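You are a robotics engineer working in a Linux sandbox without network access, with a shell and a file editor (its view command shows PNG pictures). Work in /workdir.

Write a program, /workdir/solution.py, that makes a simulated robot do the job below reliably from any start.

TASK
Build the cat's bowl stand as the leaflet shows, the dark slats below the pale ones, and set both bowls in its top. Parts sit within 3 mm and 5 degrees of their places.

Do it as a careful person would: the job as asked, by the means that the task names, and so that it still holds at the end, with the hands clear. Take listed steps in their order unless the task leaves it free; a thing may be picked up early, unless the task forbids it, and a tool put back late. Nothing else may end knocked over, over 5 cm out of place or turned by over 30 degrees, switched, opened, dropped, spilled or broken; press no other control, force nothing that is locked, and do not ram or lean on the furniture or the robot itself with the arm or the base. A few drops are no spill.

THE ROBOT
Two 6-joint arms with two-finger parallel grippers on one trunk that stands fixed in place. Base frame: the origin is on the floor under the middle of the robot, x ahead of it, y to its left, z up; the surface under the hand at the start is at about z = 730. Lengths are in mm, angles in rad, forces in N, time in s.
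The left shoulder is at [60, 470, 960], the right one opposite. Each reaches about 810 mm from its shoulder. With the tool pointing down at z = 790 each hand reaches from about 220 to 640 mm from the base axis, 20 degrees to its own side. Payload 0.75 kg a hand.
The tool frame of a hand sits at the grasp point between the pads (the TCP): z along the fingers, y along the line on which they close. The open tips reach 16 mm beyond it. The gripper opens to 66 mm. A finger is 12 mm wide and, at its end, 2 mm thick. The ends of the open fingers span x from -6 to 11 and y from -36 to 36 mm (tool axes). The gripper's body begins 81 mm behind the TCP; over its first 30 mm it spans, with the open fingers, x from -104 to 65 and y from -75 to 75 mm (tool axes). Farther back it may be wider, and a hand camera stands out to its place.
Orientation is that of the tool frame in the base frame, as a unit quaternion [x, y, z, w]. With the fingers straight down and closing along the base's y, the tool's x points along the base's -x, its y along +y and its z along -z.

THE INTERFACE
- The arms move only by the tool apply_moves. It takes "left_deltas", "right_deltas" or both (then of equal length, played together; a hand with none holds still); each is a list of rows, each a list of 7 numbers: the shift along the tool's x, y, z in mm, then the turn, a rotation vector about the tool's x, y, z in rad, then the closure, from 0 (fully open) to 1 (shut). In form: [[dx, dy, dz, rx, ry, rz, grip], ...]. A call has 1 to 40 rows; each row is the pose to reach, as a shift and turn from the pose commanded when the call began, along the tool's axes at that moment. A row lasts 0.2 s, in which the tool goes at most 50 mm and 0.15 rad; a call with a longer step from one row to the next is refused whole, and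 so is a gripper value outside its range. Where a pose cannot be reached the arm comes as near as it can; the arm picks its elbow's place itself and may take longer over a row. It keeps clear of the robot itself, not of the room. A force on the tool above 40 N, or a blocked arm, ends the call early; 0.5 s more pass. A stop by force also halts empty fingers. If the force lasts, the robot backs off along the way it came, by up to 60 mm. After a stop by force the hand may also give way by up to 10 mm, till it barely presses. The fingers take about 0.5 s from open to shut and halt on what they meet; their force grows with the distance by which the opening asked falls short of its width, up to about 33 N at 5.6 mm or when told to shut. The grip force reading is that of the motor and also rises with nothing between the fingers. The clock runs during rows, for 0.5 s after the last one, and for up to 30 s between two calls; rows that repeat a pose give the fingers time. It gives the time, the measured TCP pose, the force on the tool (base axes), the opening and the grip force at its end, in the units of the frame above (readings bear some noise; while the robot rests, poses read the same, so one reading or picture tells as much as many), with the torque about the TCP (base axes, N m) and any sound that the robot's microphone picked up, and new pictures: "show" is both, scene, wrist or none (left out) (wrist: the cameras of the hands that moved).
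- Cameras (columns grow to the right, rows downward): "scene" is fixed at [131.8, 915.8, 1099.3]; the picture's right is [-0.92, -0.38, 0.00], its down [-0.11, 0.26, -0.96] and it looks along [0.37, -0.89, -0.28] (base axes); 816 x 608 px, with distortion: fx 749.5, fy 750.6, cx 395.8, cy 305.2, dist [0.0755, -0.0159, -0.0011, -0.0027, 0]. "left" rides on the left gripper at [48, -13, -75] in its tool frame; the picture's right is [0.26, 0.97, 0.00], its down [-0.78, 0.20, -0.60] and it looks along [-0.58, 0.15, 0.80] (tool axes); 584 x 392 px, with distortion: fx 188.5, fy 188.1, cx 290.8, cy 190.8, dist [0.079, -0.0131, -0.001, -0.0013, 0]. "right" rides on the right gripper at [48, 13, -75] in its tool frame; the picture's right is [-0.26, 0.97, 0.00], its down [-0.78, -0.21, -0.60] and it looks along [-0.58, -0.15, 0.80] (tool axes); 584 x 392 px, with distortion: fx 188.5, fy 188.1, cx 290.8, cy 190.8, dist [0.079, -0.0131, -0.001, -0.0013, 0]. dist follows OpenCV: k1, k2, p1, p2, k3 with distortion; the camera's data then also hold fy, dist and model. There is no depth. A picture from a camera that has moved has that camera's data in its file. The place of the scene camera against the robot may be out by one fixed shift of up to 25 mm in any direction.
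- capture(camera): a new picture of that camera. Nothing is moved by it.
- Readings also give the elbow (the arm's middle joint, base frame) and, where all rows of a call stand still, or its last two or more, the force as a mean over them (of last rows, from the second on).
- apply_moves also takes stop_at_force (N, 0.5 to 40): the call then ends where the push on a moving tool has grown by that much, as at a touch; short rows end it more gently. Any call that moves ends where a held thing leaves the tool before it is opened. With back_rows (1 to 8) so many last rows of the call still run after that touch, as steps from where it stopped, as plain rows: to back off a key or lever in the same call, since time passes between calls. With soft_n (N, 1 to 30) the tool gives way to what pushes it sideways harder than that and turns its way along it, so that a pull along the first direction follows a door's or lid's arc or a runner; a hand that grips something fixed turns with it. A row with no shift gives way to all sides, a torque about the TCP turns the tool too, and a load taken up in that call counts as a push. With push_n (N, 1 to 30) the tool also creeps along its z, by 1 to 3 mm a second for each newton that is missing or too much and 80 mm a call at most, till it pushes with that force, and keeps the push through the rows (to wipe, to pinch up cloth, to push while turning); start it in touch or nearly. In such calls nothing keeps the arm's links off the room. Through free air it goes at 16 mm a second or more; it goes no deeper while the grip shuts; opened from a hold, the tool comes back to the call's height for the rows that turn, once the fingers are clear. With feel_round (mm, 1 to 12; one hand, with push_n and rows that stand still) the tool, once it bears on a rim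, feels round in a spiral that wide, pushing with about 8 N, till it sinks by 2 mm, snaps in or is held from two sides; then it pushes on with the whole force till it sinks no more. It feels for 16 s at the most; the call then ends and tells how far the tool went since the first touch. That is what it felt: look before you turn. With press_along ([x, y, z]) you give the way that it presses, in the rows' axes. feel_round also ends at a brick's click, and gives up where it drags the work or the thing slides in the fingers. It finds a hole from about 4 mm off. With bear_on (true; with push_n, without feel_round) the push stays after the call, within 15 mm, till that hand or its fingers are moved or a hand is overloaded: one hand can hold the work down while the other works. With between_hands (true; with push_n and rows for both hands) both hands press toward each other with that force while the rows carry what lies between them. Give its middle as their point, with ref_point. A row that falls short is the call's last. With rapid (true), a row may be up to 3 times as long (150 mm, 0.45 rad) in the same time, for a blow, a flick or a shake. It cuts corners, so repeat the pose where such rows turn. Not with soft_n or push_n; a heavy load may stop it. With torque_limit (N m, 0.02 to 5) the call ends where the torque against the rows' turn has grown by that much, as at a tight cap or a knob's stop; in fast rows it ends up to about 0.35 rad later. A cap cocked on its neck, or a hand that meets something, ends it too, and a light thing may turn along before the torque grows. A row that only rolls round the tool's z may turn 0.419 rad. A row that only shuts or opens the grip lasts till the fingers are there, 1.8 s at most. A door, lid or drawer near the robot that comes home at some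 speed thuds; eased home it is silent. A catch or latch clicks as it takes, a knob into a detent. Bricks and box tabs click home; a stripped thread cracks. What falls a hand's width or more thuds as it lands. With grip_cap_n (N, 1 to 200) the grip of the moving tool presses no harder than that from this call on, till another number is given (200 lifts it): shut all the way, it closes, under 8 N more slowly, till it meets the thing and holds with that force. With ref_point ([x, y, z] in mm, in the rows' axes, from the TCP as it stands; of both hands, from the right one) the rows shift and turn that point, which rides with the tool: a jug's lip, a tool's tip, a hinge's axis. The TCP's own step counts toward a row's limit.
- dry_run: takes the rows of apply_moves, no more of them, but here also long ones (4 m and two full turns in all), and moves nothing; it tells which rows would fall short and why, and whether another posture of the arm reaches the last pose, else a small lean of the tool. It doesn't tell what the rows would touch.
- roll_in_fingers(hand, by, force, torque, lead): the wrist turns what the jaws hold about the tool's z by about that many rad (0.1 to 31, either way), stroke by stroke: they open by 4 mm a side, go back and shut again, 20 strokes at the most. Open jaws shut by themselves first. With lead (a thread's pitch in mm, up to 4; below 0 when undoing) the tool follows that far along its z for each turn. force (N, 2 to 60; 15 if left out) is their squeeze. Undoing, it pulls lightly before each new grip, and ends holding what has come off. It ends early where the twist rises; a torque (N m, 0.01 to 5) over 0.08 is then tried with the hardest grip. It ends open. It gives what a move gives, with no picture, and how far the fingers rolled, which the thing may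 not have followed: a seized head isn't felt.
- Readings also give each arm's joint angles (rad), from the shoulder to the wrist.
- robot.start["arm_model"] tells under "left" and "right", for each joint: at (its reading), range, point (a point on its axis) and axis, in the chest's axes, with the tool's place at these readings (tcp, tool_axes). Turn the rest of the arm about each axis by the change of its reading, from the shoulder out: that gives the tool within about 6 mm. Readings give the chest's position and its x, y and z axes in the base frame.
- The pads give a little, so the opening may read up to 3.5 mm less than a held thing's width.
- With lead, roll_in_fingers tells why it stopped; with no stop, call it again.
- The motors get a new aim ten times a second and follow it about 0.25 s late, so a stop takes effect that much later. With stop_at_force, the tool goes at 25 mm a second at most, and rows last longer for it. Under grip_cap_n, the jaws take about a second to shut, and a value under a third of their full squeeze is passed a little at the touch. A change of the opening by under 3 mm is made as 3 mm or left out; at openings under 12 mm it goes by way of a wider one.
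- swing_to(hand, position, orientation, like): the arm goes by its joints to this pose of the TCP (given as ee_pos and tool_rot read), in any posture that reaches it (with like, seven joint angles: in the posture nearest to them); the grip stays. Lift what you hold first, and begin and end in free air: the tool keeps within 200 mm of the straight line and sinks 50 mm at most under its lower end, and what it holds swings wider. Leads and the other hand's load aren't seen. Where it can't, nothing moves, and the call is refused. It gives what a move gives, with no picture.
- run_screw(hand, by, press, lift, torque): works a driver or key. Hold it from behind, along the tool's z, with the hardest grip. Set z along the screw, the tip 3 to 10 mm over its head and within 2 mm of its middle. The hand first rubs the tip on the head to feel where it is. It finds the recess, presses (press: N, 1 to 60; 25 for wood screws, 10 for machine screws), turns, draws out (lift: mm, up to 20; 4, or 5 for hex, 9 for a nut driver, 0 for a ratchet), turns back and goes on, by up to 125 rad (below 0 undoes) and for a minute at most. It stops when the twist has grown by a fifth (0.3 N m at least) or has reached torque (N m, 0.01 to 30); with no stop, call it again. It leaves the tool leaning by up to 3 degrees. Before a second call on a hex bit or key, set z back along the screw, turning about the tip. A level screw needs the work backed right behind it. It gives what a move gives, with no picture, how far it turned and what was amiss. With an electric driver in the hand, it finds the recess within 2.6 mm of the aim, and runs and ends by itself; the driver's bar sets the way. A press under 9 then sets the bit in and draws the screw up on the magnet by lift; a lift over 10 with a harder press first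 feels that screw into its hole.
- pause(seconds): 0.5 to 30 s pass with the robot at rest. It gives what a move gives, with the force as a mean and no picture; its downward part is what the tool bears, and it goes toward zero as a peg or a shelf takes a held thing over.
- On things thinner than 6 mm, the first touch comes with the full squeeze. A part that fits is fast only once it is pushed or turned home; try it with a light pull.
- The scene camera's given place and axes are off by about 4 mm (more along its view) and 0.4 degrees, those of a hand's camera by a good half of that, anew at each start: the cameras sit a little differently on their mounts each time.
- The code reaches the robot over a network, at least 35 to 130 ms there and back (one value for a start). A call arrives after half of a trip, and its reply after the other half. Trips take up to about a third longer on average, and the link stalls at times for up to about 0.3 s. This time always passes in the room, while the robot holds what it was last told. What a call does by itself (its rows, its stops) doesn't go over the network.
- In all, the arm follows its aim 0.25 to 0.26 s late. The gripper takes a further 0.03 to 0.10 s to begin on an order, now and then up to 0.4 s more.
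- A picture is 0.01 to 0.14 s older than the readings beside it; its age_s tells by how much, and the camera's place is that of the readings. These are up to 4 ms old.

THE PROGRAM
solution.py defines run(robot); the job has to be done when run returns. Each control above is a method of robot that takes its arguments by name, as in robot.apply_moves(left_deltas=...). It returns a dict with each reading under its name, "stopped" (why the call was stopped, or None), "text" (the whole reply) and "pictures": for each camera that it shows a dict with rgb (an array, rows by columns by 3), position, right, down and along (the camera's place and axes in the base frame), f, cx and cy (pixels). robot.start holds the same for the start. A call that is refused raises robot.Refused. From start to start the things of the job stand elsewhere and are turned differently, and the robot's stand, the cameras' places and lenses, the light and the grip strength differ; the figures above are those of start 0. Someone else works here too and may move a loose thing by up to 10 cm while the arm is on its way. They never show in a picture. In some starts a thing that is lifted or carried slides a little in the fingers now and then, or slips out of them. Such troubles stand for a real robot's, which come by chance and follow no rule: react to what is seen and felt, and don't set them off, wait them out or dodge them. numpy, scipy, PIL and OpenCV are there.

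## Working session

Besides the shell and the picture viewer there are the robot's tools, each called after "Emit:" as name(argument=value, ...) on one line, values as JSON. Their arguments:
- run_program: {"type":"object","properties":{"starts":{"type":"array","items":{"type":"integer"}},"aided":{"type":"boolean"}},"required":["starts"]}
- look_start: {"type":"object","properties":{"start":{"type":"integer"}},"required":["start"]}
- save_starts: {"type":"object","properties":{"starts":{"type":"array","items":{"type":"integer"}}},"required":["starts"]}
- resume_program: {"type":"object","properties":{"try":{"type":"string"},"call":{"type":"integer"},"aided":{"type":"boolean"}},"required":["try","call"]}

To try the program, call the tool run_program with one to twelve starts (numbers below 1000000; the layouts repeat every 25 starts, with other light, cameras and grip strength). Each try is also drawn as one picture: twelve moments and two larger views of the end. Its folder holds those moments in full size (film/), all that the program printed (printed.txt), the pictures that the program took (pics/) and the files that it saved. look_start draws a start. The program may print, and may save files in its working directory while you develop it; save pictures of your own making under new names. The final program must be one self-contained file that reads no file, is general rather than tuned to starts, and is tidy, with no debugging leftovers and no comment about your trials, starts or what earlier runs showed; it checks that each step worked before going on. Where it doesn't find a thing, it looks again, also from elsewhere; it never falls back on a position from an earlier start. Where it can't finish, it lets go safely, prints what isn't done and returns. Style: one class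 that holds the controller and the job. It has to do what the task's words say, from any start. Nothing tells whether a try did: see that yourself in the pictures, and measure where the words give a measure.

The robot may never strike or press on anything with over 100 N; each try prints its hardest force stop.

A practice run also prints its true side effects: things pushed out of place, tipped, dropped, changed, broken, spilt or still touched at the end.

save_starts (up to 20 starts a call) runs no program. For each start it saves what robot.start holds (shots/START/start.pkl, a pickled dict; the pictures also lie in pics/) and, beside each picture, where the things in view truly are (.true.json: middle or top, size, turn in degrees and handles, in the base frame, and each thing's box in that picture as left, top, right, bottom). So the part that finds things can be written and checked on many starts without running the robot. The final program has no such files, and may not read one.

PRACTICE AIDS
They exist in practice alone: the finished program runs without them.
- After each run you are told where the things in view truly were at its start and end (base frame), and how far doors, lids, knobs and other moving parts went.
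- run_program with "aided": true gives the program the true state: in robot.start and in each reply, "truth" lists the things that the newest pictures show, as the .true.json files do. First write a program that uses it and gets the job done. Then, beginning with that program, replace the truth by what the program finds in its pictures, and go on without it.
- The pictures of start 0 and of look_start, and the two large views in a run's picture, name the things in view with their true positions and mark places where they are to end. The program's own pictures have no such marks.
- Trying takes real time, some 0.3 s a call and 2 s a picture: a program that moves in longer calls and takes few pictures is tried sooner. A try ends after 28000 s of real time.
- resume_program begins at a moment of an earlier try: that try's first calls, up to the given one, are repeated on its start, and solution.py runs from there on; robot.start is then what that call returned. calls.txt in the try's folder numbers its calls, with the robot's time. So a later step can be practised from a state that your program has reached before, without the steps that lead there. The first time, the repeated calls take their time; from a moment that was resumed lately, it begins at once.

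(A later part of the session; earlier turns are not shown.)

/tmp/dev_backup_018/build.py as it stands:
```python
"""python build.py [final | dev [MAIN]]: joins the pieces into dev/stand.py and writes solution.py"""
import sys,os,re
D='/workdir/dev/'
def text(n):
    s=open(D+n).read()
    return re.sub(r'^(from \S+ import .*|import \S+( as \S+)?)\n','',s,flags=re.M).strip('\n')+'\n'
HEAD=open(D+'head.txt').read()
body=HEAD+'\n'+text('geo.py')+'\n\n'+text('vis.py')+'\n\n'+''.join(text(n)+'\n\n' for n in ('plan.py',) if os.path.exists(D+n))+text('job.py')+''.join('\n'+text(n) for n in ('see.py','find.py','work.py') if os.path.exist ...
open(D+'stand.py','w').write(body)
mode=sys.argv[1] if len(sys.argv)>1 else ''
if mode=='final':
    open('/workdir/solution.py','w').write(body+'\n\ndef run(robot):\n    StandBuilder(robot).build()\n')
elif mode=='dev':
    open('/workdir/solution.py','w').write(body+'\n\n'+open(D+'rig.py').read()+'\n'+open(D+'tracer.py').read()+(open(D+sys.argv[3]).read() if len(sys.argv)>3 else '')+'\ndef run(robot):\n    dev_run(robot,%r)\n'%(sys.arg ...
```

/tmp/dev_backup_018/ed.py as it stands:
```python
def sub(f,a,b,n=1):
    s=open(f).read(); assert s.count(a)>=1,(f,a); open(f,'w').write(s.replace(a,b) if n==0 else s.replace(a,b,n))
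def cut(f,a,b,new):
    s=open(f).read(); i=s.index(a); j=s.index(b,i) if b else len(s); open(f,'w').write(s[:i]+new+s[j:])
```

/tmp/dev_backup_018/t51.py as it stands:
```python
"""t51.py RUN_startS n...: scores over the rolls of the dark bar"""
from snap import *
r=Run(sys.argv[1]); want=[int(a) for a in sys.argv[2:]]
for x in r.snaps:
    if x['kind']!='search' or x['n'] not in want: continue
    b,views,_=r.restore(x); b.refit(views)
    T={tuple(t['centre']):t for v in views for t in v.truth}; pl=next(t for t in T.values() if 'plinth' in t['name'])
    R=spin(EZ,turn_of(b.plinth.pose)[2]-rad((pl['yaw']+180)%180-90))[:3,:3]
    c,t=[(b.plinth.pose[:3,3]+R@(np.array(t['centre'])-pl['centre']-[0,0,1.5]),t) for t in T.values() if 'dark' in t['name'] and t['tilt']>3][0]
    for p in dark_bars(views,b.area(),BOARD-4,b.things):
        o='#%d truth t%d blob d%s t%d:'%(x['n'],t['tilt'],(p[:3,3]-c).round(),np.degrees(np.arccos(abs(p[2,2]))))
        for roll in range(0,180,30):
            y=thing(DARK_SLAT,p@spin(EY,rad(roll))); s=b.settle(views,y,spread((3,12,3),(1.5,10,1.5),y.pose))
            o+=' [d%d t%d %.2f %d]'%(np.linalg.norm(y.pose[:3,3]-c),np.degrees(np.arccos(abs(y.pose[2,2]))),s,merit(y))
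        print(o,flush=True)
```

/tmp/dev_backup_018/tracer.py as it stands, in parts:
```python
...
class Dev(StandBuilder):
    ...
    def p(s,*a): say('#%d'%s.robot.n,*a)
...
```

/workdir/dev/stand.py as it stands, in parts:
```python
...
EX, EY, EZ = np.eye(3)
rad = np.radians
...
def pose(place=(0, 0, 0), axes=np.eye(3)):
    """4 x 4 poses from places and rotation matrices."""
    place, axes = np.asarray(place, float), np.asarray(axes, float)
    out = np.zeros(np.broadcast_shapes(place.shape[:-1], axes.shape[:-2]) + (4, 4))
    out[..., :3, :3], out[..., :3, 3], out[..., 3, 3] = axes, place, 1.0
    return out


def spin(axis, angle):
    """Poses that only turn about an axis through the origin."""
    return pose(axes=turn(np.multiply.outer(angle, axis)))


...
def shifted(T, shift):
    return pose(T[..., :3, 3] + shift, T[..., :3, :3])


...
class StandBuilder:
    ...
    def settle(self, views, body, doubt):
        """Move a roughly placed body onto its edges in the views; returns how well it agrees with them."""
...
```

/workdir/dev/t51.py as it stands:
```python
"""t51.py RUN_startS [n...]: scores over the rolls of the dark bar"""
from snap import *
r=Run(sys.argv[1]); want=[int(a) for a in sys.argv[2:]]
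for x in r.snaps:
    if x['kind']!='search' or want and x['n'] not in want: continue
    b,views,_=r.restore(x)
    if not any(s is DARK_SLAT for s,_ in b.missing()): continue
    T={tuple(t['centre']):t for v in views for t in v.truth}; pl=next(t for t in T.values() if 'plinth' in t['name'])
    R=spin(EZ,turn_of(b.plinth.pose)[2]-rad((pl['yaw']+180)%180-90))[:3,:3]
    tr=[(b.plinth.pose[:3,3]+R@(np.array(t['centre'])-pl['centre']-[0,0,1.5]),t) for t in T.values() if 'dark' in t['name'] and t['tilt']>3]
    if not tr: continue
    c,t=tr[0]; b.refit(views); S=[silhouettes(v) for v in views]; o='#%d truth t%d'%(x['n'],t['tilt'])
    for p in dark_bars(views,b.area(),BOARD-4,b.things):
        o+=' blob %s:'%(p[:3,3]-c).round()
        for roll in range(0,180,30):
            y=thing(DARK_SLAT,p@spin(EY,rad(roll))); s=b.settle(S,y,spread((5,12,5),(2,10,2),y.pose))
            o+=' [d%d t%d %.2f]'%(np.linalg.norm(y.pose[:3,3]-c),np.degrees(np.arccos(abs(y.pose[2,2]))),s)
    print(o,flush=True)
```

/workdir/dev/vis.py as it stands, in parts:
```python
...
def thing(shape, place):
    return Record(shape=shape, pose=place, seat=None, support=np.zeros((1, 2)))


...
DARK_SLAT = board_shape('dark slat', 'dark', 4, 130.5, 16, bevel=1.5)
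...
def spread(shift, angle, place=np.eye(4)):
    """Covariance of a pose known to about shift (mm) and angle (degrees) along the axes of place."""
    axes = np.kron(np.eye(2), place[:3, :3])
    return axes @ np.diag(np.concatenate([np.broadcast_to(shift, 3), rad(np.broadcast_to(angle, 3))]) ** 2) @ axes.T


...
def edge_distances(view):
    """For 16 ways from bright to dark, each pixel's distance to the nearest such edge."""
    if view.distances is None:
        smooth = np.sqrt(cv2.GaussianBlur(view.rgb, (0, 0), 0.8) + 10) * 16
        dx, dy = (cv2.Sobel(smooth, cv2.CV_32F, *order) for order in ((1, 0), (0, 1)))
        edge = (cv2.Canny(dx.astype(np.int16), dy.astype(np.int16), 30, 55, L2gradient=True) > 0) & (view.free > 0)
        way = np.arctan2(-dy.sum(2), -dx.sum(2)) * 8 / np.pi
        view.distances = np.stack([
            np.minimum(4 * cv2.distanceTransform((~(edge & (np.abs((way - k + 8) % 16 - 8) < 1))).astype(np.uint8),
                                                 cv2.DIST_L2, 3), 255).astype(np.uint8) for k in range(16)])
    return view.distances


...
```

```bash
cd /workdir/dev && python - <<'E'
from ed import *
cut('vis.py',"        view.distances = np.stack([","    return view.distances","""        clear = [~(edge & (np.abs((way - k + 8) % 16 - 8) < 1)) for k in range(16)]
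        far = np.array([cv2.distanceTransform(mask.astype(np.uint8), cv2.DIST_L2, 3) for mask in clear])
        view.distances = (4 * np.minimum(far, 63.75)).astype(np.uint8)
""")
sub('t51.py',"""        for roll in range(0,180,30):
            y=thing(DARK_SLAT,p@spin(EY,rad(roll))); s=b.settle(S,y,spread((5,12,5),(2,10,2),y.pose))
            o+=' [d%d t%d %.2f]'%(np.linalg.norm(y.pose[:3,3]-c),np.degrees(np.arccos(abs(y.pose[2,2]))),s)
""","""        O=[]
        for roll,dz in product(range(0,180,30),(0,-15)):
            y=thing(DARK_SLAT,shifted(p,dz*EZ)@spin(EY,rad(roll))); b.settle(S,y,spread((5,12,5),(2,10,2),y.pose)); s=b.settle(S,y,spread((2,4,2),(1,8,1),y.pose))
            z=thing(DARK_SLAT,y.pose); e=b.settle(views,z,spread((1,2,1),(.5,4,.5),y.pose))
            O.append((s+e,' [d%d t%d %.2f > d%d t%d %.2f]'%(np.linalg.norm(y.pose[:3,3]-c),np.degrees(np.arccos(abs(y.pose[2,2]))),s,np.linalg.norm(z.pose[:3,3]-c),np.degrees(np.arccos(abs(z.pose[2,2]))),e)))
        o+=''.join(t for _,t in sorted(O)[::-1][:3])
""")
E
python build.py; export OMP_NUM_THREADS=1 OPENBLAS_NUM_THREADS=1; (python t51.py 018_start81; python t51.py 017_start60 399 445 489 533; python t51.py 017_start55 292 703 ) > ../v/o1.txt 2>&1 & (python t51.py 018_start53; python t51.py 017_start53 343 485 621 759 )> ../v/o2.txt 2>&1; wait; cat ../v/o1.txt ../v/o2.txt | cut -c1-200
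```

```text
#238 truth t90 blob [-10.   1.  25.]: [d1 t85 0.84 > d1 t81 0.83] [d1 t85 0.84 > d1 t81 0.83] [d1 t85 0.84 > d1 t81 0.83]
#344 truth t90 blob [ 0. -0. 12.]: [d1 t82 0.88 > d1 t84 0.86] [d1 t84 0.88 > d1 t84 0.85] [d1 t84 0.87 > d1 t84 0.85]
#390 truth t90 blob [-3. -0. 13.]: [d1 t83 0.87 > d0 t85 0.90] [d1 t87 0.86 > d0 t85 0.89] [d1 t87 0.86 > d0 t85 0.89]
#456 truth t90 blob [-8. -0. 16.]: [d1 t87 0.88 > d0 t86 0.89] [d1 t88 0.84 > d0 t86 0.90] [d1 t88 0.84 > d0 t86 0.89]
#522 truth t90 blob [ 0. -1.  9.]: [d1 t84 0.88 > d1 t85 0.85] [d1 t84 0.88 > d1 t85 0.85] [d1 t84 0.89 > d1 t85 0.85]
#591 truth t90 blob [-3. -3. 13.]: [d0 t82 0.85 > d2 t82 0.86] [d0 t83 0.85 > d2 t82 0.86] [d1 t85 0.84 > d2 t83 0.87]
#635 truth t90 blob [-10.   1.  21.]: [d0 t84 0.82 > d2 t81 0.88] [d0 t84 0.79 > d2 t80 0.87] [d0 t84 0.82 > d1 t87 0.84]
#399 truth t90 blob [4. 1. 0.]: [d2 t83 0.79 > d0 t88 0.68] [d2 t83 0.79 > d0 t88 0.66] [d2 t82 0.79 > d1 t88 0.65]
#445 truth t90 blob [ 4.  0. -2.]: [d2 t87 0.83 > d2 t88 0.79] [d2 t76 0.85 > d2 t83 0.76] [d2 t79 0.83 > d2 t85 0.77]
#489 truth t90 blob [4. 0. 1.]: [d1 t88 0.86 > d2 t89 0.65] [d2 t81 0.81 > d2 t87 0.68] [d1 t87 0.82 > d1 t87 0.67]
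#533 truth t90 blob [2. 0. 2.]: [d1 t88 0.90 > d1 t89 0.75] [d1 t89 0.90 > d1 t89 0.75] [d1 t87 0.89 > d1 t88 0.75]
#292 truth t115 blob [ 3. -2.  5.]: [d1 t68 0.77 > d1 t66 0.85] [d1 t68 0.77 > d1 t66 0.85] [d1 t68 0.77 > d1 t66 0.85]
#703 truth t115 blob [ 3. -0.  0.]: [d2 t66 0.83 > d1 t65 0.77] [d2 t67 0.83 > d1 t65 0.77] [d2 t66 0.83 > d1 t65 0.77]
#424 truth t90 blob [-1.  1. 12.]: [d1 t83 0.89 > d2 t86 0.77] [d1 t83 0.89 > d2 t86 0.77] [d1 t82 0.89 > d2 t86 0.77]
#517 truth t90 blob [-4.  0. 12.]: [d0 t83 0.86 > d1 t87 0.72] [d0 t83 0.86 > d1 t87 0.71] [d0 t82 0.86 > d1 t86 0.71]
#561 truth t90 blob [-9.  1. 16.]: [d1 t81 0.82 > d0 t87 0.80] [d1 t83 0.78 > d0 t87 0.81] [d1 t83 0.78 > d0 t87 0.81]
#607 truth t90 blob [ 1. -2.  9.]: [d0 t80 0.88 > d1 t85 0.82] [d0 t82 0.89 > d1 t86 0.80] [d0 t81 0.89 > d1 t86 0.80]
#653 truth t90 blob [-3.  0. 11.]: [d1 t80 0.90 > d1 t85 0.81] [d1 t82 0.90 > d1 t86 0.82] [d1 t82 0.90 > d1 t86 0.81]
#717 truth t90 blob [-10.  -1.  20.]: [d0 t83 0.84 > d0 t81 0.68] [d0 t83 0.84 > d0 t81 0.68] [d0 t83 0.84 > d0 t81 0.67]
#343 truth t138 blob [ 2. -1. -0.]: [d1 t41 0.77 > d1 t41 0.84] [d1 t44 0.61 > d0 t42 0.84] [d1 t44 0.60 > d0 t41 0.84]
#485 truth t138 blob [-11.   2.  23.]: [d2 t54 0.85 > d0 t59 0.69] [d1 t51 0.85 > d0 t57 0.68] [d1 t51 0.84 > d0 t57 0.68]
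#621 truth t138 blob [-4.  1. 16.]: [d0 t88 0.70 > d0 t86 0.72] [d0 t88 0.70 > d0 t86 0.71] [d2 t51 0.61 > d1 t48 0.75]
#759 truth t138 blob [-4.  1. 19.]: [d1 t86 0.63 > d0 t87 0.74] [d9 t81 0.63 > d9 t82 0.74] [d1 t51 0.59 > d1 t52 0.72]
```

```bash
cd /workdir; wc -l dev/*.py | tail -80
```

```text
    75 dev/ba.py
    59 dev/bench.py
    14 dev/build.py
    33 dev/cache.py
    22 dev/dbg.py
    32 dev/drop.py
     4 dev/ed.py
    10 dev/endtruth.py
    22 dev/exp1.py
    19 dev/exp2.py
    35 dev/exp3.py
   158 dev/find.py
   121 dev/geo.py
   261 dev/job.py
    18 dev/lowstat.py
     6 dev/mksnap.py
    13 dev/mont.py
    13 dev/ovs.py
   123 dev/plan.py
    44 dev/rig.py
   218 dev/see.py
     5 dev/seg.py
    31 dev/slips.py
    16 dev/sm.py
    29 dev/snap.py
  2095 dev/stand.py
  1717 dev/stand013.py
    15 dev/t10.py
    21 dev/t11.py
    32 dev/t12.py
     6 dev/t13.py
    26 dev/t14.py
    10 dev/t15.py
    26 dev/t16.py
     6 dev/t17.py
    19 dev/t18.py
    16 dev/t19.py
    27 dev/t20.py
     8 dev/t21.py
    11 dev/t22.py
    17 dev/t23.py
     8 dev/t24.py
    21 dev/t25.py
     7 dev/t26.py
    17 dev/t27.py
    14 dev/t28.py
    44 dev/t29.py
    36 dev/t3.py
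    12 dev/t30.py
     7 dev/t31.py
     6 dev/t32.py
    15 dev/t33.py
    15 dev/t34.py
    12 dev/t35.py
    14 dev/t36.py
     6 dev/t37.py
    15 dev/t38.py
    31 dev/t39.py
    17 dev/t40.py
    20 dev/t41.py
    18 dev/t42.py
    22 dev/t43.py
    25 dev/t44.py
    22 dev/t45.py
    16 dev/t46.py
    11 dev/t47.py
    12 dev/t48.py
    20 dev/t49.py
    20 dev/t50.py
    21 dev/t51.py
    10 dev/t52.py
     7 dev/t53.py
     9 dev/t54.py
    46 dev/t6.py
    11 dev/t9.py
    12 dev/tr.py
   116 dev/tracer.py
   754 dev/vis.py
   448 dev/work.py
  7350 total
```

```bash
cd /workdir/dev; cat find.py
```

```text
    # ------------------------------------------------------------ finding the parts

    def area(self):
        """Where on the bench parts may lie."""
        x, y = self.site[:2, 3]
        return (x - 330, x + 230), (y - 560, y + 550)

    def settle(self, views, body, doubt):
        """Move a roughly placed body onto its edges in the views; returns how well it agrees with them."""
        views, known = best_views(views, body, 7, self.things), belief([body], doubt)
        if not views:
            return 0.0
        seek(views[:5], body, doubt, self.things, (3, 2.5, 2, 1.5, 1.2))
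        fit(views, [body], [known], self.things, reaches=(3, 2))
        return agreement(body)

    def turn_grooves(self, views, leg, lead=0.0):
        """Turn a leg by quarters if its grooves fit the views better so, by the lead; returns whether it did."""
        views, others = best_views(views, leg, 7, self.things), [body for body in self.things if body is not leg]
        options = [thing(LEG, leg.pose @ spin(EZ, quarter * np.pi / 2)) for quarter in range(4)]
        for option in options:
            fit(views, [option], [belief([option], spread(1.5, 3))], others, reaches=(2, 2))
        best = max(options, key=lambda option: merit(option) + lead * (option is options[0]))
        if best is not options[0]:
            leg.pose = best.pose
        return best is not options[0]

    def best_roll(self, views, shape, place, axis, rolls, doubt):
        """A body in the one of these rolls about its long axis, in degrees, that settles best on the views."""
        options = [thing(shape, place @ spin(axis, rad(roll))) for roll in rolls]
        return max(options, key=lambda body: self.settle(views, body, spread(*doubt, body.pose)))

    def leg_candidates(self, views, count):
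        for place in orange_rods(views, self.area(), BOARD, count, self.things):
            leg = self.best_roll(views, LEG, place, EZ, (0, 30, 60), ((2.5, 2.5, 4), (5, 5, 12)))
            self.turn_grooves(views, leg)
            yield self.settle(views, leg, spread(1.5, 3)), leg

    def slab_places(self, views, shape, fallen):
        """Likely poses, best first: as the part is laid out, or in any attitude within the area where it has fallen."""
        if not fallen:
            headings = [0] if shape is BOWL else np.arange(0, 180, 290 / shape.bounds[1, 1])
            return sweep(views, shape, np.array([BOARD + RESTS[shape.name][0]]), self.area(), attitudes(headings), 60)
        if shape is DARK_SLAT:
            return dark_bars(views, self.area(), BOARD - 4, self.things)
        return sweep((unexplained(view, self.things) for view in views), shape, BOARD + np.arange(-4, 140, 5), fallen,
                     attitudes(*FALLS[shape.name]), 90, 3.0 + np.ptp(fallen[1]) / 1000, 2.5)

    def slab_candidates(self, views, shape, count, fallen):
        """Up to count bodies that may be a slab or bowl of this shape, with their scores."""
        tried, floor, beneath = [], self.ground - 12, relief(self.things, self.ground, 3)

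        def possible(body, doubt):
            """Whether the body neither sinks into anything nor floats, give or take the doubt."""
            lifted = thing(shape, shifted(body.pose, doubt * EZ))
            return headroom(floor, lifted.pose, shape.points) > 0 and \
                headroom(beneath, body.pose, shape.points) < 20 + doubt and \
                not any(overlap(lifted, other) for other in self.things) and \
                not any(overlap(body, other) for other in tried)

        for body in (thing(shape, place) for place in self.slab_places(views, shape, fallen)):
            if len(tried) < count and possible(body, 10):
                if fallen and among(shape, (DARK_SLAT, PALE_SLAT)):
                    body = self.best_roll(views, shape, body.pose, EY, range(0, 180, 30), ((3, 12, 3), (1.5, 10, 1.5)))
                elif fallen:
                    self.settle(views, body, doubt_of(body, 7))
                score = self.settle(views, body, resting_doubt(body))
                red, green, _ = face_colour(views, body, self.things)
                dark = green < 135 and red > 1.1 * green
                right_wood = among(shape, (PLINTH, TOP, BOWL)) or dark == (shape is DARK_SLAT)
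                yield score * possible(body, 4) * right_wood, body
                tried.append(body)

    def search(self, views, shape, count, fallen):
        """Add up to count bodies of this shape that the views show to the known things; returns whether any is."""
        if shape is LEG:
            options = self.leg_candidates(views, count + 1)
        else:
            fallen = None if among(shape, (PLINTH, RACK)) else fallen
            options = self.slab_candidates(views, shape, count + (7 if fallen else 3), fallen)
        found = 0
        for score, body in sorted(options, key=lambda item: -item[0]):
            if found < count and score > 0.57 and not any(overlap(body, other) for other in self.things):
                found += 1
                base = next((base for base in (self.plinth, self.rack) if base.shape is shape), None)
                if base:
                    half_turn = spin(EZ, np.pi * (body.pose[0, 0] < 0))
                    base.pose, body = body.pose @ half_turn, base
                self.things.append(body)
                for seat in self.seats:
                    if seat.base is body and seat.part:
                        seat.part.pose = where(seat)
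                        self.things.append(seat.part)
        return found > 0

    def missing(self):
        """The shapes of which some are not accounted for, with their number."""
        counts = [(shape, count - sum(body.shape is shape for body in self.things)) for shape, count in KIT]
        return [(shape, count) for shape, count in counts if count]

    def forget(self, body):
        """Strike out a thing that is not where it was thought to be, with all that is built on it."""
        if body.seat and among(self.plinth, self.things):
            body.seat.part = body.seat = None
        self.stale = True
        self.things = [other for other in self.things
                       if other is not body and not (other.seat and other.seat.base is body)]

    def refit(self, views):
        """Fit all things and the views to each other, and forget what the views do not bear out."""
        held = [arm.held for arm in self.arms.values()]
        for arm in self.arms.values():
            arm.doubt = np.diag(ARM_ERRORS ** 2) / 9
        loose = [body for body in self.things if not body.seat and not among(body, [self.plinth, *held])]
        for known in self.adjust(views, [(body, resting_doubt(body)) for body in loose]):
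            self.learn(known)
        for body in [body for body in self.things if not among(body, held)]:
            needed = 0.7 if body.shape is BOWL else 0.55
            if agreement(body) < (needed if among(body, loose) else 0.4 * (body.support[:, 0].sum() > 80)):
                self.forget(body)

    def search_all(self, views):
        """Search the views for all that is missing; the large things first, as they hide others."""
        self.set_ground(BOARD)
        near = [] if self.dropped_at is None else [(0, [(at - 130, at + 130) for at in self.dropped_at])]
        for size, fallen in [(132, None), (0, None), (0, None), *near, (0, self.area())]:
            missing = [(shape, count) for shape, count in self.missing() if shape.bounds[1, 1] > size]
            if any([self.search(views, shape, count, fallen) for shape, count in missing]):
                self.refit(views)
        self.stale = False

    def take_stock(self):
        """Look over the whole board anew."""
        self.rounds += 1
        self.set_ground(BOARD + 130)
        views = [view for arm in self.arms.values() for view in self.scan(arm)]
        self.refit(views)
        self.search_all(views)
        self.tick_off()

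    def survey(self):
        """Find the plinth, learn the errors of arms and cameras, and find the parts."""
        for arm in self.arms.values():
            self.swing(arm, self.motor_angles(arm, self.home(arm))[0])
        for guess in range(4):
            views = self.calibrate(self.find_plinth(self.picture('scene'))[guess])
            if views:
                break
            self.park_both()
        else:
            raise Trouble('the plinth is not to be seen')
        self.search_all(views)
        scene = self.picture('scene')
        known = belief([scene], spread(12, 0.4))
        aim(scene, self.things, known.doubt)
        fit([scene], self.things, [known])
        self.scene_pose = scene.pose
        self.even_colours('scene', [scene])
```

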